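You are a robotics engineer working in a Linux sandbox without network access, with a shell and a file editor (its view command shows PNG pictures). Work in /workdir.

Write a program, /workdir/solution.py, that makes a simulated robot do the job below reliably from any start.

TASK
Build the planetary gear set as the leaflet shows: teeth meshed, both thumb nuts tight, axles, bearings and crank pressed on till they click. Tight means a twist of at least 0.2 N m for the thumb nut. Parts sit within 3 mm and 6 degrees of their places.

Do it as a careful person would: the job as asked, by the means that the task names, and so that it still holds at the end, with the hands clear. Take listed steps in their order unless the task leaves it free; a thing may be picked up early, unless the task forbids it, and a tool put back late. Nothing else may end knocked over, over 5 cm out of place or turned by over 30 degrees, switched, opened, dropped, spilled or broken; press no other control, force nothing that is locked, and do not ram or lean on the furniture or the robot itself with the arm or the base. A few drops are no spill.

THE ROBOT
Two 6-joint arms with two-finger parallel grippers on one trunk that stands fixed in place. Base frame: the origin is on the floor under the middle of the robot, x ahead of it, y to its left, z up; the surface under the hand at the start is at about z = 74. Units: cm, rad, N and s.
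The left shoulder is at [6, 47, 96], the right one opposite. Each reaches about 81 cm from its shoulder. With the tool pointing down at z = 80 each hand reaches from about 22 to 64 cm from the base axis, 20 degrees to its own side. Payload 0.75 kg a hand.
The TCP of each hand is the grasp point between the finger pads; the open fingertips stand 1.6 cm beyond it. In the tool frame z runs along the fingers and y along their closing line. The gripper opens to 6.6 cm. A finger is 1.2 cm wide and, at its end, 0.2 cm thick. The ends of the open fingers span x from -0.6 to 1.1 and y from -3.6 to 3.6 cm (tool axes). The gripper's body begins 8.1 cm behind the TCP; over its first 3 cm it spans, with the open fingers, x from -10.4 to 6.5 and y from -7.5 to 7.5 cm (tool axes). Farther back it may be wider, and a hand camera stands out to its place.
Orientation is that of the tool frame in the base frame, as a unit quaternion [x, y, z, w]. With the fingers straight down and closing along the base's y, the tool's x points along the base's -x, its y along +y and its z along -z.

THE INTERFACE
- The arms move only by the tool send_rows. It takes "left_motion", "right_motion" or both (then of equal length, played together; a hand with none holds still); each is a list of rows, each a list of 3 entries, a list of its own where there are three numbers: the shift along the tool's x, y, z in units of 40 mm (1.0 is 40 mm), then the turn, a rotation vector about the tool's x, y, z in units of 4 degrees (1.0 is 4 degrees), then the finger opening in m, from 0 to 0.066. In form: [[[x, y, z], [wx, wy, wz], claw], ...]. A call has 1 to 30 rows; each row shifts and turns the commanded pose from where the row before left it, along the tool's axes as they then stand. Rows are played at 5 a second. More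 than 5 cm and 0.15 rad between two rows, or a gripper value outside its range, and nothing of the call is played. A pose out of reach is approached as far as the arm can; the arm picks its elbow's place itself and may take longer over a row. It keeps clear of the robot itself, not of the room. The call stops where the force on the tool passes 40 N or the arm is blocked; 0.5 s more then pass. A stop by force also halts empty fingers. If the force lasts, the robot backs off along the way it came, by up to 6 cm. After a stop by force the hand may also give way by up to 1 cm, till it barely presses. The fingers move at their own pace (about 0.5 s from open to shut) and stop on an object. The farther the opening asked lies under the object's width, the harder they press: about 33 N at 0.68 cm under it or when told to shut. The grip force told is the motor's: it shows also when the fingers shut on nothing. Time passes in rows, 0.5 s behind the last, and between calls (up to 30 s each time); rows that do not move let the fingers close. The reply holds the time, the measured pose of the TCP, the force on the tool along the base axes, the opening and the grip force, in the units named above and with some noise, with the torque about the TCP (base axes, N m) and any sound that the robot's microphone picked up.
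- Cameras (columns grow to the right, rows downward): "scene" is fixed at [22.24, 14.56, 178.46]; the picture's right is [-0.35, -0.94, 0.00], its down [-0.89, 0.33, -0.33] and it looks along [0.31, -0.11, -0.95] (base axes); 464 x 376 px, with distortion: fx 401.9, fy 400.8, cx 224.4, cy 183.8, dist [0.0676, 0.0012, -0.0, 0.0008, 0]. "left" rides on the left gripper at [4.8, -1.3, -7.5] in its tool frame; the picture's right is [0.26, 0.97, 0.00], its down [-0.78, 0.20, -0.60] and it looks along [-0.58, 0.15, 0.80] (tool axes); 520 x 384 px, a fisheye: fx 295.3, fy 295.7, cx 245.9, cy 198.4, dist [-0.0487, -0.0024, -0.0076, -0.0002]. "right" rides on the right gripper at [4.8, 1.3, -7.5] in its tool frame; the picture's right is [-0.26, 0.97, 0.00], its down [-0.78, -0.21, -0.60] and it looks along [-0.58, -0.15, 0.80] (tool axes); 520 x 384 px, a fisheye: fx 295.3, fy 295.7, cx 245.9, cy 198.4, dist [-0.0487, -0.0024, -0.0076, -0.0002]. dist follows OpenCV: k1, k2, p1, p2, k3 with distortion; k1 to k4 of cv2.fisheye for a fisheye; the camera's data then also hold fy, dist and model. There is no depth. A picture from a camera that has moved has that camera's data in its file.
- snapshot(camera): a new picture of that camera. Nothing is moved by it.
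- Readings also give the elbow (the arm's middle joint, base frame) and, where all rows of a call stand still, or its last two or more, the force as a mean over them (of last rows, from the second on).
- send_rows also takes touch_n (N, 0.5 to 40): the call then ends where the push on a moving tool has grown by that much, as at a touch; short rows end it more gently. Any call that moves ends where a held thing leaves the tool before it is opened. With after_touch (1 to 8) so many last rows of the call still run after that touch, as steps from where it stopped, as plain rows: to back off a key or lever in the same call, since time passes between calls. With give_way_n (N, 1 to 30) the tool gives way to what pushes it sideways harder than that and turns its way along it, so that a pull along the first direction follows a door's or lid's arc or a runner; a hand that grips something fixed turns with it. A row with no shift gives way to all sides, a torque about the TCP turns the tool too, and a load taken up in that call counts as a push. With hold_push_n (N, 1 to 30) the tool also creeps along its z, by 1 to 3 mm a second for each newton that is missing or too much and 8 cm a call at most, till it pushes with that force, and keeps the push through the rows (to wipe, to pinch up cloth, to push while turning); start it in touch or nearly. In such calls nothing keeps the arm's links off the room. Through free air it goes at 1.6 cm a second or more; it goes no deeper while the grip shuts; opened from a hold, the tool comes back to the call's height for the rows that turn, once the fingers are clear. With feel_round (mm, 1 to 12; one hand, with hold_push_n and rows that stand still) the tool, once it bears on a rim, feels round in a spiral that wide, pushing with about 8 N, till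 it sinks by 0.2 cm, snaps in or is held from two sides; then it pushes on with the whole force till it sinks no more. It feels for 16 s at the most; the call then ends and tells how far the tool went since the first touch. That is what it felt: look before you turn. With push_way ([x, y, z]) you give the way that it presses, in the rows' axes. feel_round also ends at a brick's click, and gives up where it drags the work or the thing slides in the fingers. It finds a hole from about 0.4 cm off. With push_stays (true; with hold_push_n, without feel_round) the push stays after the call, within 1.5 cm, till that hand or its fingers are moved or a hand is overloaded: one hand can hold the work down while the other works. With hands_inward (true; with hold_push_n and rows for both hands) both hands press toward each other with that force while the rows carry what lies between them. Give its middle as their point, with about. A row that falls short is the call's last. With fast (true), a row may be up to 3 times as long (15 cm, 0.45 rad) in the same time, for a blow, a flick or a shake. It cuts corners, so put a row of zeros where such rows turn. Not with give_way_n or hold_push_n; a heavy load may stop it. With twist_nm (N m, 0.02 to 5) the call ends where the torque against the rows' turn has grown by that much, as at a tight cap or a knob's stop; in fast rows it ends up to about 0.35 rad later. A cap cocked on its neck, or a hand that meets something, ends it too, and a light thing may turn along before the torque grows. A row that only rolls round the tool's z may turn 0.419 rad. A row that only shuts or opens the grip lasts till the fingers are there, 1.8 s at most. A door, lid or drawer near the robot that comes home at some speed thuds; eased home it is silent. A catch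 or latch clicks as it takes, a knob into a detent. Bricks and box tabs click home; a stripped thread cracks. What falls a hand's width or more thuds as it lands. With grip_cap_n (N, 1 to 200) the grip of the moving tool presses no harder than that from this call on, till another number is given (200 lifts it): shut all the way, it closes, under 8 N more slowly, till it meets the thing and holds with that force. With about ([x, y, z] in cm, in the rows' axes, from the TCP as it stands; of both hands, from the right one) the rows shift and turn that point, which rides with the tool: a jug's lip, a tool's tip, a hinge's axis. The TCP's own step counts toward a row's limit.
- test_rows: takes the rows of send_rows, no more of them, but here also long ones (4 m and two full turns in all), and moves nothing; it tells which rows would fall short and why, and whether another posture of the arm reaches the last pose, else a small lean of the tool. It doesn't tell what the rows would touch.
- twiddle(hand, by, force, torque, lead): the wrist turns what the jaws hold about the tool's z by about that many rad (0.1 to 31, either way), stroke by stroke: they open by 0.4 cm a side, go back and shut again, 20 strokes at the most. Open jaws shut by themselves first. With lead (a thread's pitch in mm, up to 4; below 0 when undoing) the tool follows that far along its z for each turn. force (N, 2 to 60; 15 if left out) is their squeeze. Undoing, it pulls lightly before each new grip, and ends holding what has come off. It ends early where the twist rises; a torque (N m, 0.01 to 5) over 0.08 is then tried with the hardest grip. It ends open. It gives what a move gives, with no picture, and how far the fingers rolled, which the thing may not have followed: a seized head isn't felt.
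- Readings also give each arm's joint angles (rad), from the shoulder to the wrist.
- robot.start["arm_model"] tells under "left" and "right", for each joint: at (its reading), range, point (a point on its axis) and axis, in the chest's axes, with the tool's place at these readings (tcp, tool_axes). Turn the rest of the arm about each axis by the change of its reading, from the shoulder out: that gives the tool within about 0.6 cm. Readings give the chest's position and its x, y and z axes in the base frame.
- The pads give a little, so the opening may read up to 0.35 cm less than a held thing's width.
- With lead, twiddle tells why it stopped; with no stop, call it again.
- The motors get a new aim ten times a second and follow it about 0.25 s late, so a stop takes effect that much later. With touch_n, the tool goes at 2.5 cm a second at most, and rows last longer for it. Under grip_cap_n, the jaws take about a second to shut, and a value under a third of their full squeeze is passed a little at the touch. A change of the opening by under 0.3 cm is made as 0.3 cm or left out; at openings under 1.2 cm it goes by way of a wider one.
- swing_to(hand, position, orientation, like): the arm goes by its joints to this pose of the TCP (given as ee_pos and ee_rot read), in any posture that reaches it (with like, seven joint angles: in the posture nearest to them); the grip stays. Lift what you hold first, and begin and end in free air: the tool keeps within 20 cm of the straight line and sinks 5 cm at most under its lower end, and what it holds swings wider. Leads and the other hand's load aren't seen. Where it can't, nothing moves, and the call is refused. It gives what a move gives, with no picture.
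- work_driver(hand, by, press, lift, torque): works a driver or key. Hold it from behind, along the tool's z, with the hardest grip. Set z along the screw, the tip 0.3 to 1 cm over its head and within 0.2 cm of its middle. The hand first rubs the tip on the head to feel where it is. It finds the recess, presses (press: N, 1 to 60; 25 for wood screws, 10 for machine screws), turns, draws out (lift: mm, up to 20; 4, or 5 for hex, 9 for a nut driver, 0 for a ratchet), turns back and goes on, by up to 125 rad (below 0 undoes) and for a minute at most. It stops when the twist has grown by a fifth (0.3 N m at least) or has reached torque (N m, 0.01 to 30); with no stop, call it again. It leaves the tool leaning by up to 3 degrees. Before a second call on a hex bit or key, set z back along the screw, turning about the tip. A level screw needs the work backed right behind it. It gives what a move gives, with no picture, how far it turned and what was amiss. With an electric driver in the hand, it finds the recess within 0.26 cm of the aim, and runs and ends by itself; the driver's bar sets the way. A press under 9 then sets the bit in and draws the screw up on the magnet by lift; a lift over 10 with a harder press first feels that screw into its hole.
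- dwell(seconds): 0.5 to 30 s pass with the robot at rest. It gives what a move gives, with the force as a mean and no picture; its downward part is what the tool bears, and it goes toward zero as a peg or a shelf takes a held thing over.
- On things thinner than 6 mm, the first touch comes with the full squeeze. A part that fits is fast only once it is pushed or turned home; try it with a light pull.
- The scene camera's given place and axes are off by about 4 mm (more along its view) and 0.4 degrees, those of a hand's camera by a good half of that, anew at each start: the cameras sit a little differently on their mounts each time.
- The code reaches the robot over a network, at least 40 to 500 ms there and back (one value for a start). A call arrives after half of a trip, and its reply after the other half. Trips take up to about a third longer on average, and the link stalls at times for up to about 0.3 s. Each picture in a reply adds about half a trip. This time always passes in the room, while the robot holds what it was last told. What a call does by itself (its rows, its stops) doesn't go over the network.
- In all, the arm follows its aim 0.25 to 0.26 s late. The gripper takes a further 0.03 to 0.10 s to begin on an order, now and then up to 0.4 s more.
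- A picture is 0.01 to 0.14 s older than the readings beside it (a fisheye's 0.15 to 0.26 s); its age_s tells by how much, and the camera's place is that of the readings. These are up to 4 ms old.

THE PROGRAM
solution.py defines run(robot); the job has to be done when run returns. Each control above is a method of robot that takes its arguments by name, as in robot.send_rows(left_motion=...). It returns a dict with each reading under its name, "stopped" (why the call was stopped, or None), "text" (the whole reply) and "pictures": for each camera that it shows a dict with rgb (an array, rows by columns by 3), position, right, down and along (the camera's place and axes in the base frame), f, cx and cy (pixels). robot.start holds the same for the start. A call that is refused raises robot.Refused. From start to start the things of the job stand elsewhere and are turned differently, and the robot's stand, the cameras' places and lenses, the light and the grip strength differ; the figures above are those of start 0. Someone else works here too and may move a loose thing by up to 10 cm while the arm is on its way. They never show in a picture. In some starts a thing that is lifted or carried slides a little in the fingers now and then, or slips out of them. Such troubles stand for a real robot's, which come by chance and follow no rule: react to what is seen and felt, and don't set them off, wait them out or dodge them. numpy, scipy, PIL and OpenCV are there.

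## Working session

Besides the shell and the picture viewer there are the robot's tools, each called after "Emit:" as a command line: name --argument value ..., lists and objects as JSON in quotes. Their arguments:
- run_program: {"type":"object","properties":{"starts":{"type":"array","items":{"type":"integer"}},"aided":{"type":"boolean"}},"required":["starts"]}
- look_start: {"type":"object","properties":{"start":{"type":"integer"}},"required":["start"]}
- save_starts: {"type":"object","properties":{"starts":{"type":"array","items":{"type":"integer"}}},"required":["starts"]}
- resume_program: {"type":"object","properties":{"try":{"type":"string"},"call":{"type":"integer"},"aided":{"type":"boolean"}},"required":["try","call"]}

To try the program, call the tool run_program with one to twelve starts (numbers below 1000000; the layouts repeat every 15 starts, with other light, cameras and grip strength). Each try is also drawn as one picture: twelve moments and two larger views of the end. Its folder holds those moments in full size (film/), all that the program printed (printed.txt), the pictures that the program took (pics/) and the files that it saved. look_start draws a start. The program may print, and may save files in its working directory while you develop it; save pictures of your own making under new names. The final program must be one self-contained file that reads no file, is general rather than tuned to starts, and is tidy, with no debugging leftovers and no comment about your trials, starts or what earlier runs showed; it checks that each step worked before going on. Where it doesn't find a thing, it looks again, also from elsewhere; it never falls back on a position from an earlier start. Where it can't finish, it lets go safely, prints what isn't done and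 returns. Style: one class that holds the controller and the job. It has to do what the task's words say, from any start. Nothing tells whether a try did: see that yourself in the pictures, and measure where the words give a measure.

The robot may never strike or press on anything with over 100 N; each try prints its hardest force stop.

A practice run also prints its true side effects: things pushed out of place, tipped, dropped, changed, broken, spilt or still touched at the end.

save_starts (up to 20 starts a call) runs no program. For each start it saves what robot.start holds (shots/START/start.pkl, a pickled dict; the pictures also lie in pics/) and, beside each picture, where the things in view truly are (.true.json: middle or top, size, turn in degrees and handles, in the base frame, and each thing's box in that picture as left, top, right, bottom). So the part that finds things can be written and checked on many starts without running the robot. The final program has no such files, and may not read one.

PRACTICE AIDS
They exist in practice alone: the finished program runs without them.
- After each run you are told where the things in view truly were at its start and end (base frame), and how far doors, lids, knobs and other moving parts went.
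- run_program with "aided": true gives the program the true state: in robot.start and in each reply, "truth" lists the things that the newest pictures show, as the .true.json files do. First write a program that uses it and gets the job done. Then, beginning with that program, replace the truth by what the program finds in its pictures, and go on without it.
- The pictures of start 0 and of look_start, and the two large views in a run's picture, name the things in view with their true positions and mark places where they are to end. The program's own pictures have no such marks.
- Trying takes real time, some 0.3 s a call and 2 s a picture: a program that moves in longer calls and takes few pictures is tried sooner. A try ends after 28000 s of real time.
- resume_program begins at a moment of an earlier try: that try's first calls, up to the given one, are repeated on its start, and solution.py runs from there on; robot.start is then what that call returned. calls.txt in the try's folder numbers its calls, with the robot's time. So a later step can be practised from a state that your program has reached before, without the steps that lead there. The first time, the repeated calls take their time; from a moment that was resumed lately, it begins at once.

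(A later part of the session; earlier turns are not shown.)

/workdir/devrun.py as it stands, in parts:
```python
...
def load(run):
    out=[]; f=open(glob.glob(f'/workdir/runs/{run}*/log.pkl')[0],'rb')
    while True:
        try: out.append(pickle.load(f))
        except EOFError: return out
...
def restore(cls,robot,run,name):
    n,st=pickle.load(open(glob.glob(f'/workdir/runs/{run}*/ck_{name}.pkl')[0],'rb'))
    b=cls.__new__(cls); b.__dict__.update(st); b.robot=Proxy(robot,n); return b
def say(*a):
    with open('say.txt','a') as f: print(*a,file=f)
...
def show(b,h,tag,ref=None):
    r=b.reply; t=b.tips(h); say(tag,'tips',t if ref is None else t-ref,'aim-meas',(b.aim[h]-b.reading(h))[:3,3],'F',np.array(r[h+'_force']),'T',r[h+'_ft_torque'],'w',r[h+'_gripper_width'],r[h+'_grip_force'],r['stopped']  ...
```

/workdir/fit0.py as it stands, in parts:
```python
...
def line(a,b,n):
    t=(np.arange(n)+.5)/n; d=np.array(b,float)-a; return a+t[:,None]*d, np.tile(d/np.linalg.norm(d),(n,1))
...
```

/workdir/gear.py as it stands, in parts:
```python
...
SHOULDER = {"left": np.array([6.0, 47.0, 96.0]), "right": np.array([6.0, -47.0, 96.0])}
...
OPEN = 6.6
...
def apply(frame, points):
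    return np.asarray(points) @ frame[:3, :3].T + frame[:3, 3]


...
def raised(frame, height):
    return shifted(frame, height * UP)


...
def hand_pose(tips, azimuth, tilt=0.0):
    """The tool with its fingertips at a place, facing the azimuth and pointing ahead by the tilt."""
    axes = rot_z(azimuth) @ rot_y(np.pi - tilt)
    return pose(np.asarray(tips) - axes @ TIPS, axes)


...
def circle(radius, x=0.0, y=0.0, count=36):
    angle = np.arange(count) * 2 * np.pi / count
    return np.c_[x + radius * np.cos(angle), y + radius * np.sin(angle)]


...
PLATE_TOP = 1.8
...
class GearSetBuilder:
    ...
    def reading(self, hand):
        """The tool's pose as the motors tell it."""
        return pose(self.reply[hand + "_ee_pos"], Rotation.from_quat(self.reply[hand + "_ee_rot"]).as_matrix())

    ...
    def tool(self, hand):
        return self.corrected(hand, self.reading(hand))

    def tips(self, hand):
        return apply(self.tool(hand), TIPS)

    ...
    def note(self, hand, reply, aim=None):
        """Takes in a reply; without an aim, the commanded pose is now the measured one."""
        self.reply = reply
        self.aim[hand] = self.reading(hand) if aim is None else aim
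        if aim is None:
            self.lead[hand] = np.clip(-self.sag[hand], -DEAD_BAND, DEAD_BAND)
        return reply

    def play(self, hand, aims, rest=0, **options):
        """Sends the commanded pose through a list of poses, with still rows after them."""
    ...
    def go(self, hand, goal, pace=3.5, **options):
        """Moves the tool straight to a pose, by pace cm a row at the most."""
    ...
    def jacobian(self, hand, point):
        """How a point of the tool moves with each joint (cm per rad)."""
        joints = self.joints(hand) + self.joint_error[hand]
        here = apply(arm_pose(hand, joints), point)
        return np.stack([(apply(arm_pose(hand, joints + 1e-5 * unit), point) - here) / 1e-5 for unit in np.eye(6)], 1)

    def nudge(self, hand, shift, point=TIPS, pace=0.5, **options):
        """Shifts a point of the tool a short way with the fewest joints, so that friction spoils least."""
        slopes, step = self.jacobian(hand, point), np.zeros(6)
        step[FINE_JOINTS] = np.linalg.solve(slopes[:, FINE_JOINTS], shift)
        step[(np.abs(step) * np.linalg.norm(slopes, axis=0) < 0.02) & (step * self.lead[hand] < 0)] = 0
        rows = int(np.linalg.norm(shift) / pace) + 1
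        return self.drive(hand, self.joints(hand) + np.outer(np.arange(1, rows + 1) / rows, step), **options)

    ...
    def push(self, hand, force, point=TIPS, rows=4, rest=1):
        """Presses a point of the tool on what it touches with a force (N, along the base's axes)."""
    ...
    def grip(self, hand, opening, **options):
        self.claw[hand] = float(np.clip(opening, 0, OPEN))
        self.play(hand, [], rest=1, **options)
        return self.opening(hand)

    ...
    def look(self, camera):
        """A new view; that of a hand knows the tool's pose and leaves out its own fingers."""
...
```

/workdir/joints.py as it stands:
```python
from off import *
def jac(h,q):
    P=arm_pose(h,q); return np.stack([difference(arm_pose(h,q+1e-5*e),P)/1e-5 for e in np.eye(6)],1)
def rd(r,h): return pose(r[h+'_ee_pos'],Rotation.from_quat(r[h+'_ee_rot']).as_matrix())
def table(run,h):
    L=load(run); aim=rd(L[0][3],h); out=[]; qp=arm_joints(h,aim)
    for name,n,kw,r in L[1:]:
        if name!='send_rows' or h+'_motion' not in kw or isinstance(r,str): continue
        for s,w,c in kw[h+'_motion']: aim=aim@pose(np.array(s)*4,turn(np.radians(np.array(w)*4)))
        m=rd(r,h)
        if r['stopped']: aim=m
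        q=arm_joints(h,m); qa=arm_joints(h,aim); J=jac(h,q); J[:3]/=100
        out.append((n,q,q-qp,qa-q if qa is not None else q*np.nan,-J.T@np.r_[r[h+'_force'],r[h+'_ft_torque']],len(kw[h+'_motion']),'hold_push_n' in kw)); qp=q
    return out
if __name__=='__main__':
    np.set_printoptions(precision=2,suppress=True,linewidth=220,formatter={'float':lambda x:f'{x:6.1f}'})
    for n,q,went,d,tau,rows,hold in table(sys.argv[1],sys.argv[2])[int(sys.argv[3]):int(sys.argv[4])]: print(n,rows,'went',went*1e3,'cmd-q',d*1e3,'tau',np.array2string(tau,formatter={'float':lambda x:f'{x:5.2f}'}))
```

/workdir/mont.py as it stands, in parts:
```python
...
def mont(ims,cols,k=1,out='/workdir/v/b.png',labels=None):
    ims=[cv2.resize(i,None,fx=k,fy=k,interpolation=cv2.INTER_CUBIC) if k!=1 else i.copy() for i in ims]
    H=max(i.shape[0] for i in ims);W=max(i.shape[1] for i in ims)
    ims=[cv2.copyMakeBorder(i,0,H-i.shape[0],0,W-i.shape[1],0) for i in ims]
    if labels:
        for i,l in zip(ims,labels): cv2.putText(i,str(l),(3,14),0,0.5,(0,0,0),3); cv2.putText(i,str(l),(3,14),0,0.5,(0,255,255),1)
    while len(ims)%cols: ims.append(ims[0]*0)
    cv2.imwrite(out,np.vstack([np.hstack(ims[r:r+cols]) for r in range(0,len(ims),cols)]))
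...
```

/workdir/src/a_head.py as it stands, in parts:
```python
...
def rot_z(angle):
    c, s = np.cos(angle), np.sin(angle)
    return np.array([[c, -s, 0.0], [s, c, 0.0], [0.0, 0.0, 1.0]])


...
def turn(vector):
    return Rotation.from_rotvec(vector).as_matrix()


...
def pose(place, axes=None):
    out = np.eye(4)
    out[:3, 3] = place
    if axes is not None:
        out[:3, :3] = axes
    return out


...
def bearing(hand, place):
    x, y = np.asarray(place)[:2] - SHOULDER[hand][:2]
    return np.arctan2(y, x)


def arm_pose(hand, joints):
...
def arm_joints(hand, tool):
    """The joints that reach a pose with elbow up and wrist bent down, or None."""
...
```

```bash
cd /workdir && ls runs/011*/pics | grep png | tr '\n' ' '; python3 mont.py 011 4 1.6 -12: 110 30 410 260; cat > j3.py <<'EOF'
from joints import *
def seq(runs,h,a,z):
    L=[]
    for run,upto in runs: L+=[e for e in load(run)[(1 if L else 0):] if upto is None or e[1]<=upto]
    aim=rd(L[0][3],h); q0=np.array(L[0][3][h+'_joint angles'])[[0,1,3,4,5,6]]; aim=pose(aim[:3,3],arm_pose(h,q0)[:3,:3]); qp=q0; qap=q0; pp=aim[:3,3]
    np.set_printoptions(formatter={'float':lambda x:f'{x:5.1f}'})
    for name,n,kw,r in L[1:]:
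        if name!='send_rows' or h+'_motion' not in kw: continue
        for s,w,c in kw[h+'_motion']: aim=aim@pose(np.array(s)*4,turn(np.radians(np.array(w)*4)))
        q=np.array(r[h+'_joint angles'])[[0,1,3,4,5,6]]; qa=arm_joints(h,aim); p=np.array(r[h+'_ee_pos'])
        if a<=n<z: print(n,'dcmd',(qa-qap)*1e3,'went',(q-qp)*1e3,'cmd-q',(qa-q)*1e3,'mm',10*rot_z(-bearing(h,p))@(p-pp))
        qp=q; qap=qa; pp=p
if __name__=='__main__': seq([('010',37),('011',None)],'right',40,73)
EOF
python3 j3.py
```

```text
050_right.png 114_right.png 118_right.png 127_right.png 131_right.png 135_right.png 147_right.png 156_right.png 166_right.png 171_right.png 177_right.png 198_right.png 12
40 dcmd [  0.1 119.6  91.1   0.0 -211.9  -0.1] went [  0.0 119.0  78.0   0.0 -208.0   4.0] cmd-q [ -0.1   2.3   7.9  -1.2  -5.7   4.3] mm [  0.7  -0.4 -85.9]
41 dcmd [  7.8   7.6   0.0   0.0  -8.4  -0.0] went [  5.0  10.0   0.0   0.0  -5.0   5.0] cmd-q [  2.7  -0.1   8.0  -1.2  -9.2  -0.7] mm [ -1.0   3.4  -5.2]
42 dcmd [ -7.0 -27.2  -0.1   0.0  -4.6  -0.0] went [ -7.0   0.0   0.0   2.0  -4.0  -7.0] cmd-q [  2.7 -27.3   7.9  -3.2  -9.8   6.3] mm [  1.0  -3.3   0.0]
43 dcmd [  7.5  -2.1   0.0   0.0  -0.0  -0.0] went [  7.0  -1.0   0.0  -4.0  -1.0   7.0] cmd-q [  3.2 -28.4   7.9   0.8  -8.8  -0.7] mm [  0.5   3.2   0.5]
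44 dcmd [ -7.0  -1.2  -0.0  -0.0  14.2   0.0] went [ -3.0  -2.0   0.0   0.0   1.0  -3.0] cmd-q [ -0.7 -27.6   7.9   0.8   4.4   2.3] mm [ -0.2  -2.5   0.3]
45 dcmd [  6.2  -0.0   0.0   0.0   0.1  -0.0] went [  1.0  -4.0   5.0   0.0   0.0   1.0] cmd-q [  4.4 -23.6   2.9   0.8   4.5   1.3] mm [ -1.0   1.2   0.8]
46 dcmd [ -0.0  -0.0  -0.0   0.0 -16.7  -0.0] went [  0.0   0.0   0.0   4.0  -3.0  -1.0] cmd-q [  4.4 -23.6   2.9  -3.2  -9.2   2.3] mm [  0.8   0.9   0.6]
47 dcmd [ -7.1  33.2   0.0  -0.0 -14.5   0.0] went [ -1.0   9.0  -3.0   1.0 -14.0  -2.0] cmd-q [ -1.6   0.6   5.9  -4.2  -9.7   4.3] mm [  2.0  -1.2  -3.9]
48 dcmd [ -0.8   2.0  -0.0  -0.0  14.4   0.0] went [ -2.0   4.0   0.0  -1.0  10.0   3.0] cmd-q [ -0.4  -1.4   5.9  -3.2  -5.3   1.3] mm [ -2.5  -1.2  -1.7]
49 dcmd [  5.9  -0.0   0.0   0.0 -20.0  -0.0] went [  2.0   1.0   0.0  -2.0 -19.0  -3.0] cmd-q [  3.5  -2.5   6.0  -1.2  -6.3   4.3] mm [  3.7   0.5  -0.8]
50 dcmd [  0.5 -26.6  -0.0  -0.0  25.2   0.0] went [  1.0   0.0   0.0  -2.0  23.0   5.0] cmd-q [  3.0 -29.1   5.9   0.8  -4.1  -0.7] mm [ -4.4   0.9   0.1]
51 dcmd [ -5.1  -2.2  -0.0   0.0 -21.0  -0.0] went [ -1.0  -1.0  -2.0   0.0 -12.0  -3.0] cmd-q [ -1.1 -30.3   7.9   0.8 -13.1   2.3] mm [  2.8  -1.0   0.7]
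52 dcmd [  5.0  -0.0   0.0  -0.0  14.7   0.0] went [  1.0   0.0   0.0   2.0   3.0   0.0] cmd-q [  2.8 -30.3   7.9  -1.2  -1.4   2.3] mm [ -0.6   0.7   0.7]
53 dcmd [  1.4  31.5   0.0  -0.0 -21.1  -0.0] went [  0.0   0.0   0.0   0.0 -12.0   1.0] cmd-q [  4.2   1.3   8.0  -1.2 -10.5   1.3] mm [  2.3   0.7  -0.3]
54 dcmd [  0.0   7.0   0.0  -0.0  14.9   0.0] went [  0.0   7.0   0.0   0.0   2.0   0.0] cmd-q [  4.2   1.2   8.0  -1.2   2.4   1.3] mm [ -1.6   0.1  -3.6]
55 dcmd [  0.0   0.0   0.0  -0.0   1.7   0.0] went [  0.0   0.0   2.0   0.0   0.0   0.0] cmd-q [  4.2   1.2   6.0  -1.2   4.1   1.3] mm [ -0.2  -0.0  -0.3]
56 dcmd [ -5.5   0.0  -0.0  -0.0   6.6   0.0] went [  0.0   3.0   0.0   0.0  10.0   0.0] cmd-q [ -1.2  -1.8   6.0  -1.2   0.7   1.3] mm [ -3.0  -0.6  -2.2]
57 dcmd [ -0.0 -27.8  -0.0   0.0 -16.3  -0.0] went [  0.0   0.0   0.0   0.0  -5.0  -1.0] cmd-q [ -1.3 -29.6   5.9  -1.2 -10.6   2.3] mm [  1.5  -0.1   0.4]
58 dcmd [ -0.0  -3.4  -0.0  -0.0  14.0   0.0] went [  0.0  -2.0  -2.0   0.0   7.0   0.0] cmd-q [ -1.3 -30.9   7.9  -1.2  -3.6   2.3] mm [ -1.4  -0.0   0.4]
59 dcmd [ -0.0  -2.5  -0.0   0.0 -17.5  -0.0] went [  0.0   0.0   0.0   0.0 -12.0   0.0] cmd-q [ -1.3 -33.5   7.9  -1.2  -9.2   2.3] mm [  2.7  -0.2   0.9]
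60 dcmd [  0.0  -0.0   0.0  -0.0  17.4   0.0] went [ -1.0  -1.0   0.0   0.0   5.0   0.0] cmd-q [ -0.3 -32.5   7.9  -1.2   3.2   2.3] mm [ -0.6   0.1   0.4]
61 dcmd [  0.0   0.0  -0.0  -0.0   2.5   0.0] went [  0.0  -2.0   0.0   0.0   7.0   0.0] cmd-q [ -0.3 -30.5   7.9  -1.2  -1.3   2.3] mm [ -1.2   0.0   0.8]
62 dcmd [  5.8  25.1   0.0  -0.0 -15.2  -0.0] went [  3.0   0.0   0.0   0.0  -9.0   1.0] cmd-q [  2.5  -5.3   8.0  -1.2  -7.5   1.3] mm [  2.0   1.0   0.2]
63 dcmd [ -4.7   1.6  -0.0  -0.0  18.1   0.0] went [ -2.0   0.0   4.0   0.0  18.0  -1.0] cmd-q [ -0.2  -3.7   4.0  -1.2  -7.4   2.3] mm [ -4.6  -0.3  -0.7]
64 dcmd [ -0.0  -0.0   0.0   0.0 -26.8  -0.0] went [  0.0   0.0  -2.0  -2.0 -20.0   0.0] cmd-q [ -0.2  -3.7   6.0   0.8 -14.2   2.3] mm [  4.4  -0.6   0.2]
65 dcmd [  5.4  -0.0   0.0  -0.0  18.7   0.0] went [  0.0   0.0   0.0   0.0   9.0   0.0] cmd-q [  5.2  -3.7   6.0   0.8  -4.5   2.3] mm [ -1.8   0.4  -0.2]
66 dcmd [  0.4  -0.0   0.0   0.0 -13.8  -0.0] went [  2.0   2.0  -2.0   0.0  -2.0   1.0] cmd-q [  3.6  -5.7   8.0   0.8 -16.3   1.3] mm [  0.6   1.0   0.0]
67 dcmd [ -5.6   0.0  -0.0  -0.0   0.0   0.0] went [  0.0   0.0   0.0   0.0   0.0   0.0] cmd-q [ -2.0  -5.7   8.0   0.8 -16.3   1.3] mm [  0.3  -0.6   0.3]
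68 dcmd [ -1.3  10.3   0.0   0.0  -9.2  -0.0] went [ -2.0   3.0   0.0   0.0 -17.0   4.0] cmd-q [ -1.3   1.6   8.0   0.8  -8.5  -2.7] mm [  2.6  -0.8  -2.2]
69 dcmd [ -0.1   5.9   0.0  -0.0  19.8   0.0] went [  0.0   7.0   0.0   0.0  12.0   0.0] cmd-q [ -1.4   0.5   8.0   0.8  -0.8  -2.7] mm [ -3.9   0.3  -4.0]
70 dcmd [ -0.6 -25.0  -0.0   0.0 -16.8  -0.0] went [ -3.0   0.0   0.0   2.0  -5.0  -5.0] cmd-q [  1.1 -24.4   7.9  -1.2 -12.6   2.3] mm [  1.5  -1.5   0.6]
71 dcmd [  6.4  -0.0   0.0  -0.0  13.1   0.0] went [  3.0   0.0   0.0   0.0   5.0   1.0] cmd-q [  4.5 -24.5   8.0  -1.2  -4.5   1.3] mm [ -1.3   1.8  -0.1]
72 dcmd [ -5.2  -0.0  -0.0   0.0 -16.9  -0.0] went [  0.0  -2.0   0.0   0.0 -14.0   0.0] cmd-q [ -0.8 -22.5   7.9  -1.2  -7.4   1.3] mm [  3.1  -0.2   0.4]
```

View /workdir/v/b.png

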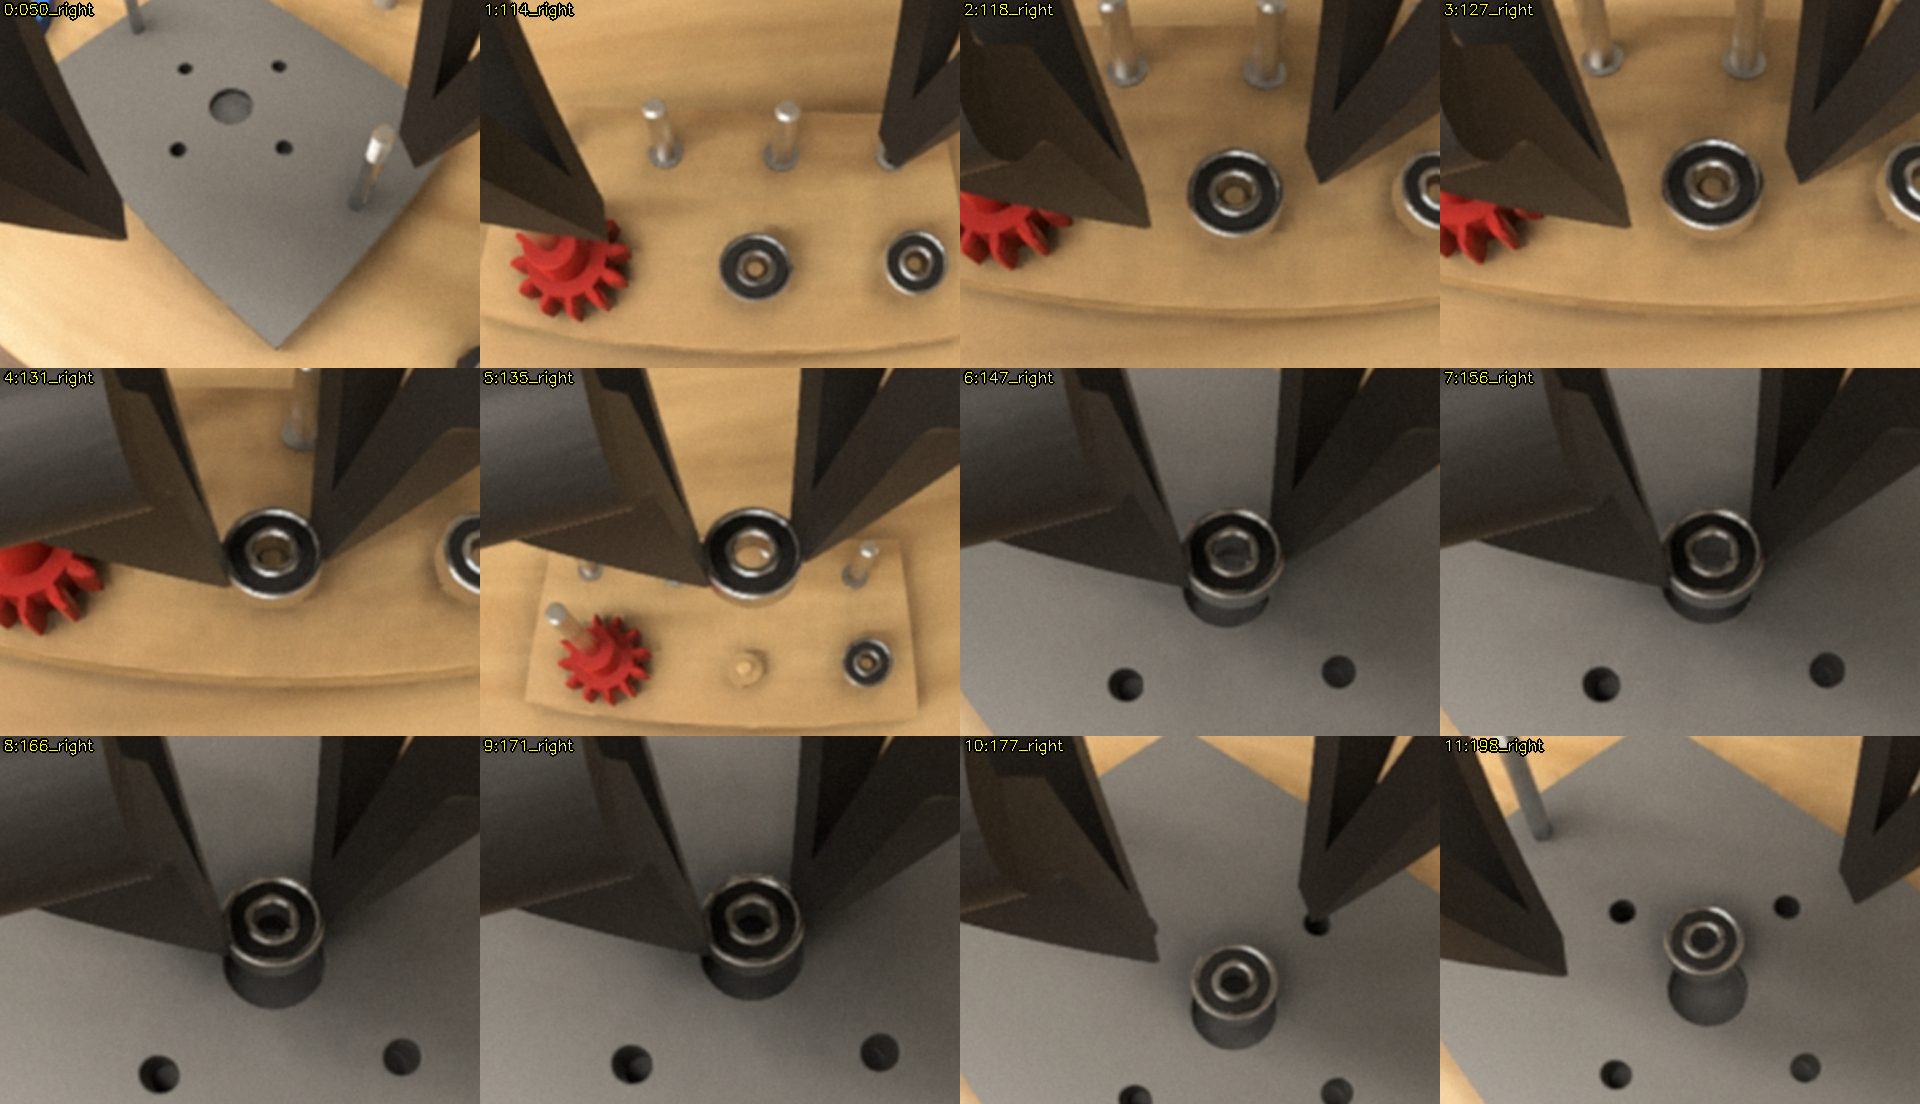

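```bash
cd /workdir; sed -n '130,134p' runs/011*/calls.txt; cat > solution.py <<'EOF'
import sys; sys.path.insert(0,'/workdir')
from gear import *
from devrun import *
def run(robot):
    b=restore(GearSetBuilder,robot,'011','above'); h='right'; pl=b.plate; c=apply(pl,[0,0,PLATE_TOP])+[-.03,0,.1]; az=bearing(h,c)
    def st(tag): show(b,h,tag,c-(apply(b.tool(h),b.held[:3,3])-b.tips(h)))
    st('above')
    r=b.robot.send_rows(right_motion=[[[0,0,0],[0,0,0],0]]*10,hold_push_n=12,feel_round=4); b.note(h,r); st('feel'); say(r['t'],r['text']); b.look(h)
    b.play(h,[],rest=3); st('still')
    b.grip(h,3.4); st('open'); b.go(h,raised(b.tool(h),3)); b.go(h,hand_pose(c+[0,0,2],az)); b.look(h)
    b.grip(h,1.2); b.go(h,hand_pose(c+[0,0,1.2],az)); b.nudge(h,np.array([0,0,-1.]),pace=.15,free=False,rest=1); show(b,h,'touch',c)
    for F in (5,10,15,20,25,30):
        b.push(h,np.array([0,0,-F])); show(b,h,F,c)
    b.push(h,np.zeros(3)); b.go(h,raised(b.tool(h),3),rest=1);b.grip(h,OPEN); b.look(h)
EOF
```

```text
130 215.2 s send_rows
131 216.6 s send_rows
132 217.9 s send_rows
133 220.1 s send_rows
134 221.3 s send_rows
```

Emit:
resume_program --try "011_start2" --call 132 --aided true

```text
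start 2: the program ran to its end; ended at 270 s after 23 calls; force stops 0; side effects: none; picture: runs/012_start2/film.png
truly, at the start (base frame, cm): gear set base middle [50.0, -13.8, 77.9], turned -110.0 degrees; planet gear middle [37.4, 21.2, 75.3], turned -95.0 degrees; planet gear middle [45.0, 30.6, 75.3], turned -100.0 degrees; planet gear middle [47.0, 20.1, 75.3], turned -78.0 degrees; planet gear middle [52.9, 29.1, 75.3], turned -85.0 degrees; ring gear middle [49.7, 7.8, 74.7], turned -100.0 degrees; sun gear middle [61.5, -37.0, 78.5], turned -102.0 degrees; bridge bar middle [64.1, 15.4, 74.5], turned -81.0 degrees; spacer sleeve middle [63.4, -18.9, 75.7], turned -90.0 degrees; spacer sleeve middle [52.9, -38.1, 75.7], turned -95.0 degrees; shaft collar middle [46.3, -31.9, 74.5], turned -112.0 degrees; planet axle middle [66.3, -36.5, 76.3], turned -102.0 degrees; planet axle middle [65.4, -40.6, 76.3], turned -102.0 degrees; planet axle middle [64.6, -44.7, 76.3], turned -102.0 degrees; planet axle middle [63.8, -48.8, 76.3], turned -102.0 degrees; ball bearing middle [60.3, -42.9, 76.5], turned -102.0 degrees
truly, at the end (base frame, cm): gear set base middle [50.0, -13.8, 77.9], turned -110.0 degrees; planet gear middle [37.4, 21.2, 75.3], turned -95.0 degrees; planet gear middle [45.0, 30.6, 75.3], turned -100.0 degrees; planet gear middle [47.0, 20.1, 75.3], turned -78.0 degrees; planet gear middle [52.9, 29.1, 75.3], turned -85.0 degrees; ring gear middle [49.7, 7.8, 74.7], turned -100.0 degrees; sun gear middle [61.5, -37.0, 78.5], turned -102.0 degrees; bridge bar middle [64.1, 15.4, 74.5], turned -81.0 degrees; spacer sleeve middle [63.4, -18.9, 75.7], turned -90.0 degrees; spacer sleeve middle [52.9, -38.1, 75.7],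 turned -95.0 degrees; shaft collar middle [46.3, -31.9, 74.5], turned -112.0 degrees; planet axle middle [66.3, -36.5, 76.3], turned -102.0 degrees; planet axle middle [65.4, -40.6, 76.3], turned -102.0 degrees; planet axle middle [64.6, -44.7, 76.3], turned -102.0 degrees; planet axle middle [63.7, -48.8, 76.3], turned -102.0 degrees; ball bearing middle [51.3, -13.3, 76.1], turned -69.0 degrees
```

```bash
cd /workdir && cat runs/012*/say.txt | grep -v '^left'; python3 mont.py 012 4 1.6 -3: 110 30 410 260
```

```text
above tips [0.09 0.03 0.31] aim-meas [0.46 0.31 1.68] F [ 2.9  1.4 -1.9] T [-0.07, 0.1, -0.03] w 2.03 32.9  
feel tips [ 0.69  0.28 -0.08] aim-meas [0. 0. 0.] F [-2.9 -4.   8.4] T [0.04, 0.09, 0.03] w 2.03 33.1  the right tool went since the first touch: [-0.04, -0.21, -0.1]
236.7 t: 236.7
right_ee_pos: [51.12, -13.12, 77.81]
right_ee_rot: [-0.329, 0.943, 0.031, 0.038]
right_force: [-2.9, -4.0, 8.4]
right_mean force: [-0.67, -0.49, 8.5]
right_ft_torque: [0.04, 0.09, 0.03]
right_gripper_width: 2.03
right_grip_force: 33.1
right_joint angles: [0.632, 0.902, 0.0, 1.089, 0.042, 1.061, -0.058]
right_elbow: [28.0, -30.9, 109.89]
right joints allow a turn about the tool's z of: [2.967, -2.967]
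the right tool went since the first touch: [-0.04, -0.21, -0.1]
chest position: [-0.03, -0.02, 95.99]
chest axes: [[1.0, 0.0, 0.0002], [0.0, 1.0, 0.0], [-0.0002, 0.0, 1.0]]
still tips [ 0.7   0.29 -0.08] aim-meas [-0.01 -0.01  0.  ] F [-3.5 -3.   8.5] T [0.04, 0.08, 0.02] w 2.03 32.9  
open tips [ 0.63  0.31 -0.28] aim-meas [ 0.06 -0.04  0.21] F [ 0.1 -0.5  6.7] T [0.0, 0.21, 0.02] w 3.44 0.1  
touch tips [0.24 0.42 0.74] aim-meas [ 0.25 -0.17  0.05] F [-4.1 -2.3  7.7] T [-0.17, 0.08, 0.02] w 1.23 0.0  
5 tips [0.22 0.44 0.74] aim-meas [-0.14 -0.57 -0.3 ] F [0.2 0.8 8.4] T [-0.07, -0.03, 0.02] w 1.23 0.1  
10 tips [0.23 0.45 0.73] aim-meas [-0.38 -0.71 -0.83] F [ 1.2  0.7 11.6] T [-0.07, -0.07, -0.03] w 1.23 0.0  
15 tips [0.23 0.45 0.71] aim-meas [-0.59 -0.86 -1.35] F [ 4.   3.3 16. ] T [-0.18, 0.05, 0.0] w 1.23 0.3  
20 tips [0.22 0.44 0.71] aim-meas [-0.8  -1.01 -1.87] F [ 0.2  1.1 18.1] T [-0.03, -0.2, -0.02] w 1.23 0.0  
25 tips [0.23 0.44 0.7 ] aim-meas [-1.05 -1.19 -2.37] F [ 2.7  2.6 23.7] T [-0.14, -0.12, 0.03] w 1.23 0.2  
30 tips [0.24 0.45 0.69] aim-meas [-1.26 -1.36 -2.87] F [ 5.4  4.4 28. ] T [-0.28, -0.02, -0.02] w 1.23 0.1  
3
```

View /workdir/v/b.png

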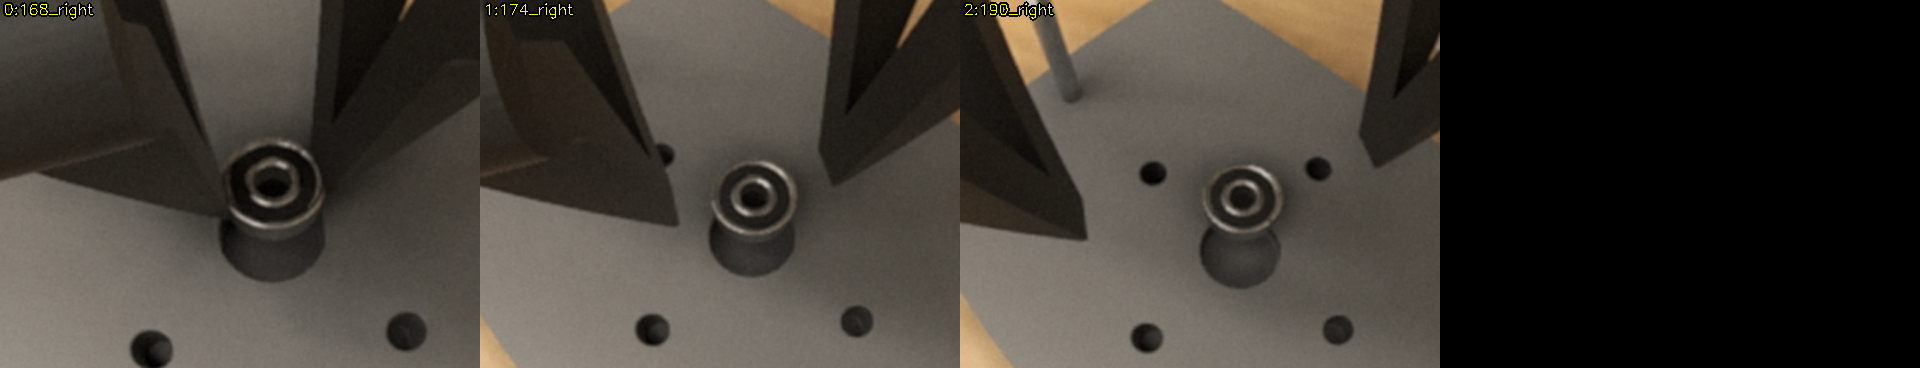

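```bash
cd /workdir && cat > solution.py <<'EOF'
import sys; sys.path.insert(0,'/workdir')
from gear import *
from devrun import *
def run(robot):
    b=restore(GearSetBuilder,robot,'010','cal'); b.sag={h:np.array([0,-.009,0,0,0,0]) for h in SHOULDER}
    h='right'; p=np.array([56,-29,74.]); az=bearing(h,p); b.grip(h,0); b.go(h,hand_pose(np.r_[p[:2],85],az)); b.go(h,hand_pose(p+[0,0,5],az),rest=2)
    out=[]
    for j,st,N,rows in ((0,1.0,14,2),(4,2.,16,2),(3,2.,16,2),(1,3.,16,2),(2,2.5,14,2),(4,8.,5,4),(0,3.,5,4)):
        J=b.jacobian(h,np.zeros(3))[:,j]; p0=b.reading(h)[:3,3]; c=0; rec=[]
        for sg in (1,-1,1):
            for k in range(N if len(rec) else N//2):
                q=arm_joints(h,b.aim[h]); e=np.eye(6)[j]*sg*st*1e-3
                b.play(h,[arm_pose(h,q+e*(i+1)/rows) for i in range(rows)]); c+=sg*st
                d=b.reading(h)[:3,3]-p0; rec.append((c,1e3*d@J/(J@J),10*np.linalg.norm(d-J*(d@J)/(J@J))))
        out.append((j,np.linalg.norm(J),np.array(rec)))
    pickle.dump(out,open('sweep.pkl','wb'))
EOF
```

```text
(no output)
```

Emit:
resume_program --try "010_start2" --call 37

```text
start 2: the program ran to its end; ended at 387 s after 217 calls; force stops 0; side effects: none; picture: runs/013_start2/film.png
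truly, at the start (base frame, cm): gear set base middle [50.0, -13.8, 77.9], turned -110.0 degrees; planet gear middle [37.4, 21.2, 75.3], turned -95.0 degrees; planet gear middle [45.0, 30.6, 75.3], turned -100.0 degrees; planet gear middle [47.0, 20.1, 75.3], turned -78.0 degrees; planet gear middle [52.9, 29.1, 75.3], turned -85.0 degrees; ring gear middle [49.7, 7.8, 74.7], turned -100.0 degrees; sun gear middle [61.5, -37.0, 78.5], turned -102.0 degrees; bridge bar middle [64.1, 15.4, 74.5], turned -81.0 degrees; spacer sleeve middle [63.4, -18.9, 75.7], turned -90.0 degrees; spacer sleeve middle [52.9, -38.1, 75.7], turned -95.0 degrees; shaft collar middle [46.3, -31.9, 74.5], turned -112.0 degrees; planet axle middle [66.3, -36.5, 76.3], turned -102.0 degrees; planet axle middle [65.4, -40.6, 76.3], turned -102.0 degrees; planet axle middle [64.6, -44.7, 76.3], turned -102.0 degrees; planet axle middle [63.8, -48.8, 76.3], turned -102.0 degrees; ball bearing middle [60.3, -42.9, 76.5], turned -102.0 degrees
truly, at the end (base frame, cm): gear set base middle [50.0, -13.8, 77.9], turned -110.0 degrees; planet gear middle [37.4, 21.2, 75.3], turned -95.0 degrees; planet gear middle [45.0, 30.6, 75.3], turned -100.0 degrees; planet gear middle [47.0, 20.1, 75.3], turned -78.0 degrees; planet gear middle [52.9, 29.1, 75.3], turned -85.0 degrees; ring gear middle [49.7, 7.8, 74.7], turned -100.0 degrees; sun gear middle [61.5, -37.0, 78.5], turned -102.0 degrees; bridge bar middle [64.1, 15.4, 74.5], turned -81.0 degrees; spacer sleeve middle [63.4, -18.9, 75.7], turned -90.0 degrees; spacer sleeve middle [52.9, -38.1, 75.7], turned -95.0 degrees; shaft collar middle [46.3, -31.9, 74.5], turned -112.0 degrees; planet axle middle [66.3, -36.5, 76.3], turned -102.0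 degrees; planet axle middle [65.4, -40.6, 76.3], turned -102.0 degrees; planet axle middle [64.6, -44.7, 76.3], turned -102.0 degrees; planet axle middle [63.8, -48.8, 76.3], turned -102.0 degrees; ball bearing middle [60.3, -42.9, 76.5], turned -102.0 degrees
```

```bash
cd /workdir && python3 - <<'EOF'
import pickle,numpy as np,cv2
from mont import mont
out=pickle.load(open('runs/013_start2/sweep.pkl','rb')); ims=[]
for j,l,r in out:
    im=np.full((400,400,3),255,np.uint8); s=360/np.ptp(r[:,0]); x=20+(r[:,0]-r[:,0].min())*s; y=200-(r[:,1]-r[:,1].mean())*s
    for k in range(len(r)):
        if k: cv2.line(im,(int(x[k-1]),int(y[k-1])),(int(x[k]),int(y[k])),(255,0,0) if r[k,0]>r[k-1,0] else (0,0,255),1)
        cv2.circle(im,(int(x[k]),int(y[k])),2,(0,0,0),-1)
    cv2.putText(im,f'joint {j+1} range {np.ptp(r[:,0]):.0f} mrad, {l/100:.2f} mm/mrad off {r[:,2].max():.1f}',(5,390),0,.45,(0,0,0)); ims.append(im)
mont(ims,4)
EOF
```

```text
(no output)
```

View /workdir/v/b.png

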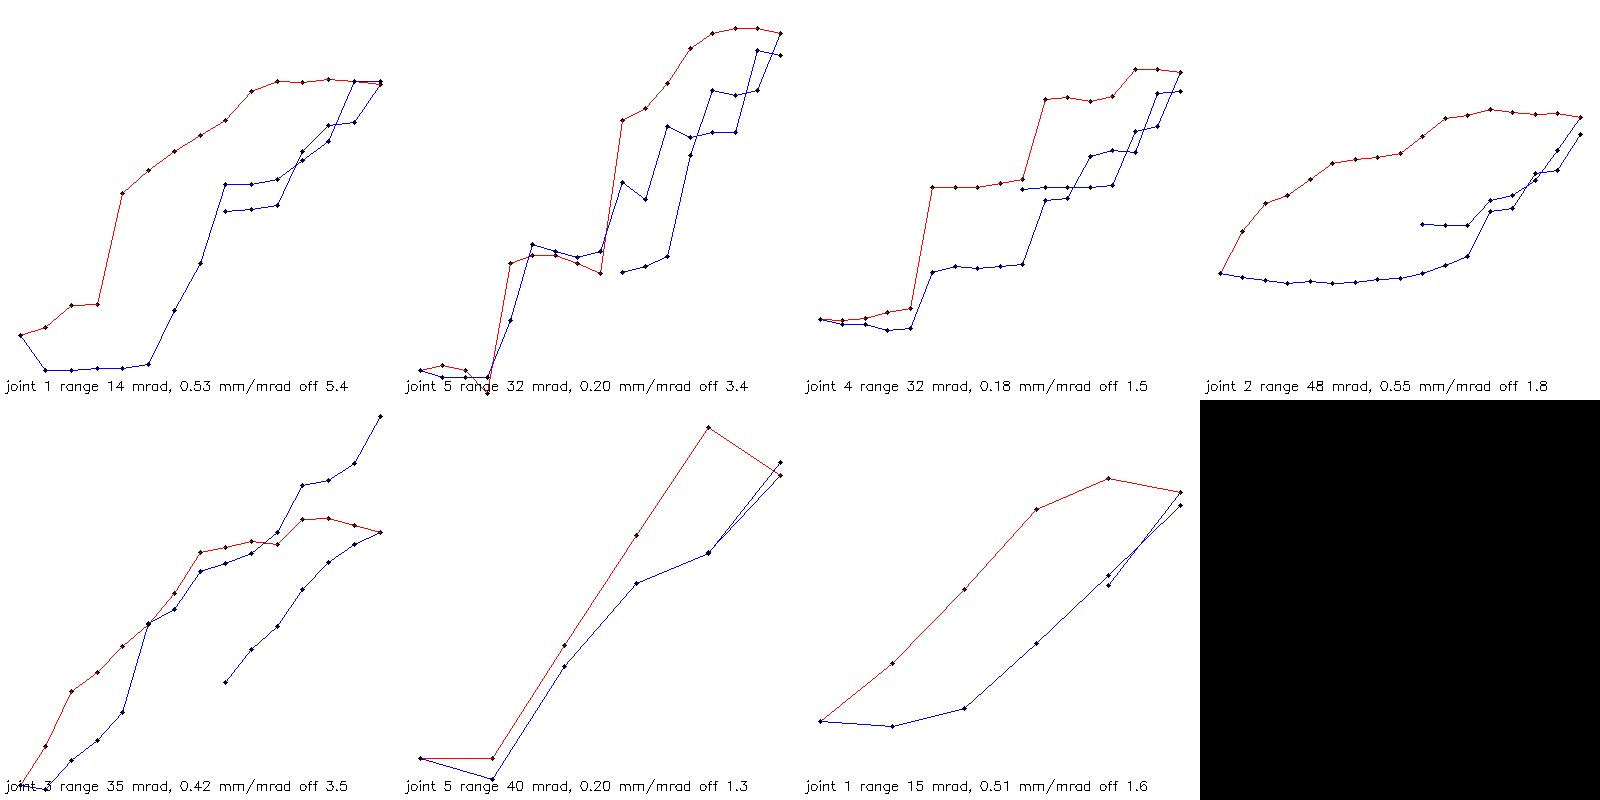

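```bash
cd /workdir && python3 -c "
from j3 import *
seq([('010',37),('013',None)],'right',40,56);print();seq([('010',37),('013',None)],'right',84,102)" | cut -c1-150
cat > solution.py <<'EOF'
import sys; sys.path.insert(0,'/workdir')
from gear import *
from devrun import *
def run(robot):
    b=restore(GearSetBuilder,robot,'010','cal'); b.sag={h:np.array([0,-.009,0,0,0,0]) for h in SHOULDER}
    h='right'; p=np.array([56,-29,74.]); az=bearing(h,p); b.grip(h,0); b.go(h,hand_pose(np.r_[p[:2],85],az)); b.go(h,hand_pose(p+[0,0,5],az),rest=2)
    out=[]
    for j,st,N,roll in ((4,2.,14,.05),(3,2.,14,.05),(0,1.0,14,.05),(1,3.,16,.05)):
        J=b.jacobian(h,np.zeros(3))[:,j]; p0=b.reading(h)[:3,3]; c=0; rec=[]
        for sg in (1,-1,1):
            for k in range(N if len(rec) else N//2):
                q=arm_joints(h,b.aim[h]); e=np.eye(6)[j]*sg*st*1e-3
                b.play(h,[arm_pose(h,q+e/2+np.eye(6)[5]*roll),arm_pose(h,q+e)]); c+=sg*st
                d=b.reading(h)[:3,3]-p0; rec.append((c,1e3*d@J/(J@J),10*np.linalg.norm(d-J*(d@J)/(J@J))))
        out.append((j,np.linalg.norm(J),np.array(rec)))
    pickle.dump(out,open('sweep.pkl','wb'))
EOF
cat > plotsweep.py <<'EOF'
import pickle,numpy as np,cv2,sys,glob
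from mont import mont
out=pickle.load(open(glob.glob(f'runs/{sys.argv[1]}*/sweep.pkl')[0],'rb')); ims=[]
for j,l,r in out:
    im=np.full((400,400,3),255,np.uint8); s=360/np.ptp(r[:,0]); x=20+(r[:,0]-r[:,0].min())*s; y=200-(r[:,1]-r[:,1].mean())*s
    for k in range(len(r)):
        if k: cv2.line(im,(int(x[k-1]),int(y[k-1])),(int(x[k]),int(y[k])),(255,0,0) if r[k,0]>r[k-1,0] else (0,0,255),1)
        cv2.circle(im,(int(x[k]),int(y[k])),2,(0,0,0),-1)
    cv2.putText(im,f'joint {j+1} range {np.ptp(r[:,0]):.0f} mrad, {l/100:.2f} mm/mrad off {r[:,2].max():.1f}',(5,390),0,.45,(0,0,0)); ims.append(im)
mont(ims,4)
EOF
```

```text
40 dcmd [  0.1  78.6  80.8   0.0 -158.7  -0.0] went [  0.0  77.0  68.0   0.0 -154.0   0.0] cmd-q [ -0.1   3.3   7.7   0.8  -4.5   2.3] mm [  0.3  -0.4
41 dcmd [  1.0  -0.0   0.0   0.0  -0.0  -0.0] went [  0.0   4.0   1.0   0.0   0.0   0.0] cmd-q [  0.9  -0.7   6.7   0.8  -4.5   2.3] mm [ -0.7  -0.4  
42 dcmd [  1.0  -0.0   0.0   0.0  -0.0  -0.0] went [  0.0   0.0   0.0   0.0   0.0   0.0] cmd-q [  1.9  -0.7   6.7   0.8  -4.5   2.3] mm [ -0.1   0.0  
43 dcmd [  1.0  -0.0   0.0   0.0  -0.0  -0.0] went [  0.0   0.0   0.0   0.0   0.0   0.0] cmd-q [  2.9  -0.7   6.7   0.8  -4.5   2.3] mm [  0.0   0.1  
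44 dcmd [  1.0  -0.0   0.0   0.0  -0.0  -0.0] went [  2.0   1.0   0.0   0.0   0.0   1.0] cmd-q [  1.9  -1.7   6.7   0.8  -4.5   1.3] mm [ -0.1   1.1  
45 dcmd [  1.0  -0.0   0.0   0.0  -0.0  -0.0] went [  1.0   0.0   0.0   0.0   0.0   2.0] cmd-q [  1.9  -1.7   6.7   0.8  -4.5  -0.7] mm [ -0.0   0.5  
46 dcmd [  1.0  -0.0   0.0   0.0  -0.0  -0.0] went [  0.0   0.0   0.0   0.0   0.0   0.0] cmd-q [  2.9  -1.7   6.7   0.8  -4.5  -0.7] mm [ -0.2   0.1  
47 dcmd [  1.0  -0.0   0.0   0.0  -0.0  -0.0] went [  0.0   0.0   0.0   0.0   0.0   2.0] cmd-q [  3.9  -1.7   6.7   0.8  -4.5  -2.7] mm [ -0.1   0.8  
48 dcmd [ -1.0   0.0  -0.0  -0.0   0.0   0.0] went [  0.0   0.0   0.0   0.0   0.0   0.0] cmd-q [  2.9  -1.7   6.7   0.8  -4.5  -2.7] mm [ -0.2   0.1  
49 dcmd [ -1.0   0.0  -0.0  -0.0   0.0   0.0] went [  2.0   0.0   0.0   0.0  -1.0   0.0] cmd-q [ -0.1  -1.7   6.7   0.8  -3.5  -2.7] mm [ -0.1   0.0  
50 dcmd [ -1.0   0.0  -0.0  -0.0   0.0   0.0] went [  0.0   0.0   2.0   0.0   0.0   0.0] cmd-q [ -1.1  -1.7   4.7   0.8  -3.5  -2.7] mm [  0.2  -0.1  
51 dcmd [ -1.0   0.0  -0.0  -0.0   0.0   0.0] went [ -2.0   2.0   0.0   0.0   0.0   0.0] cmd-q [ -0.1  -3.7   4.7   0.8  -3.5  -2.7] mm [ -0.1   0.0  
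52 dcmd [ -1.0   0.0  -0.0  -0.0   0.0   0.0] went [  0.0   0.0   0.0   0.0   0.0   0.0] cmd-q [ -1.1  -3.7   4.7   0.8  -3.5  -2.7] mm [  0.0  -0.2  
53 dcmd [ -1.0   0.0  -0.0  -0.0   0.0   0.0] went [  0.0   0.0   0.0   0.0   0.0  -2.0] cmd-q [ -2.1  -3.7   4.7   0.8  -3.5  -0.7] mm [ -0.1  -0.6  
54 dcmd [ -1.0   0.0  -0.0  -0.0   0.0   0.0] went [ -1.0   0.0  -2.0   0.0   1.0   0.0] cmd-q [ -2.1  -3.7   6.7   0.8  -4.5  -0.7] mm [ -0.0  -0.3  
55 dcmd [ -1.0   0.0  -0.0  -0.0   0.0   0.0] went [  0.0   0.0   0.0   0.0   0.0  -2.0] cmd-q [ -3.1  -3.7   6.7   0.8  -4.5   1.3] mm [ -0.0  -0.3  

84 dcmd [  0.0  -0.0   0.0   0.0  -2.0  -0.0] went [  0.0   0.0   0.0   0.0   0.0   0.0] cmd-q [  1.9  -8.7  -0.3   0.8   2.5  -2.7] mm [ -0.1   0.0  
85 dcmd [  0.0  -0.0   0.0   0.0  -2.0  -0.0] went [  0.0  -1.0   0.0   0.0   0.0   0.0] cmd-q [  1.9  -7.7  -0.3   0.8   0.5  -2.7] mm [  0.0   0.0  
86 dcmd [  0.0  -0.0   0.0   0.0  -2.0  -0.0] went [  0.0   0.0   0.0   0.0   0.0   0.0] cmd-q [  1.9  -7.7  -0.3   0.8  -1.5  -2.7] mm [  0.1  -0.0  
87 dcmd [  0.0  -0.0   0.0   0.0  -2.0  -0.0] went [  0.0   0.0  -1.0   0.0   0.0   0.0] cmd-q [  1.9  -7.7   0.7   0.8  -3.5  -2.7] mm [  0.3   0.1  
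88 dcmd [  0.0  -0.0   0.0   0.0  -2.0  -0.0] went [  0.0   0.0  -2.0   0.0   2.0   0.0] cmd-q [  1.9  -7.7   2.7   0.8  -7.5  -2.7] mm [  0.6  -0.0  
89 dcmd [  0.0  -0.0   0.0   0.0  -2.0  -0.0] went [  0.0   1.0  -4.0   0.0   2.0   0.0] cmd-q [  1.9  -8.7   6.7   0.8 -11.5  -2.7] mm [  0.4   0.0  
90 dcmd [  0.0  -0.0   0.0   0.0  -2.0  -0.0] went [  0.0   0.0   0.0   0.0   0.0   0.0] cmd-q [  1.9  -8.7   6.7   0.8 -13.5  -2.7] mm [  0.2   0.0  
91 dcmd [  0.0  -0.0   0.0   0.0  -2.0  -0.0] went [  2.0   0.0  -1.0   0.0 -12.0   0.0] cmd-q [ -0.1  -8.7   7.7   0.8  -3.5  -2.7] mm [  2.7  -0.2  
92 dcmd [  0.0  -0.0   0.0   0.0  -2.0  -0.0] went [  0.0   0.0   1.0   0.0   0.0   0.0] cmd-q [ -0.1  -8.7   6.7   0.8  -5.5  -2.7] mm [ -0.2   0.1  
93 dcmd [  0.0  -0.0   0.0   0.0  -2.0  -0.0] went [  0.0   0.0   0.0   0.0   0.0   0.0] cmd-q [ -0.1  -8.7   6.7   0.8  -7.5  -2.7] mm [ -0.1  -0.1  
94 dcmd [  0.0  -0.0   0.0   0.0  -2.0  -0.0] went [  0.0   0.0   0.0   0.0   0.0   0.0] cmd-q [ -0.1  -8.7   6.7   0.8  -9.5  -2.7] mm [  0.0   0.0  
95 dcmd [  0.0  -0.0   0.0   0.0  -2.0  -0.0] went [  0.0   0.0   0.0   0.0   0.0   0.0] cmd-q [ -0.1  -8.7   6.7   0.8 -11.5  -2.7] mm [  0.1   0.1  
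96 dcmd [  0.0  -0.0   0.0   0.0  -2.0  -0.0] went [  0.0   0.0   0.0   0.0 -12.0   0.0] cmd-q [ -0.1  -8.7   6.7   0.8  -1.5  -2.7] mm [  2.3   0.2  
97 dcmd [  0.0  -0.0   0.0   0.0  -2.0  -0.0] went [  0.0   0.0   2.0   0.0   0.0   0.0] cmd-q [ -0.1  -8.7   4.7   0.8  -3.5  -2.7] mm [ -0.4   0.0  
98 dcmd [  0.0  -0.0   0.0   0.0  -2.0  -0.0] went [  0.0   0.0   0.0   0.0   0.0   0.0] cmd-q [ -0.1  -8.7   4.7   0.8  -5.5  -2.7] mm [ -0.1   0.0  
99 dcmd [  0.0  -0.0   0.0   0.0  -2.0  -0.0] went [  0.0   0.0   0.0   0.0   0.0   0.0] cmd-q [ -0.1  -8.7   4.7   0.8  -7.5  -2.7] mm [  0.1  -0.0  
100 dcmd [ -0.0   0.0  -0.0  -0.0   2.0   0.0] went [  0.0   0.0   0.0   0.0   0.0   0.0] cmd-q [ -0.1  -8.7   4.7   0.8  -5.5  -2.7] mm [  0.1   0.1 
101 dcmd [ -0.0   0.0  -0.0  -0.0   2.0   0.0] went [  0.0   0.0   0.0   0.0   0.0   0.0] cmd-q [ -0.1  -8.7   4.7   0.8  -3.5  -2.7] mm [  0.0   0.0 
```

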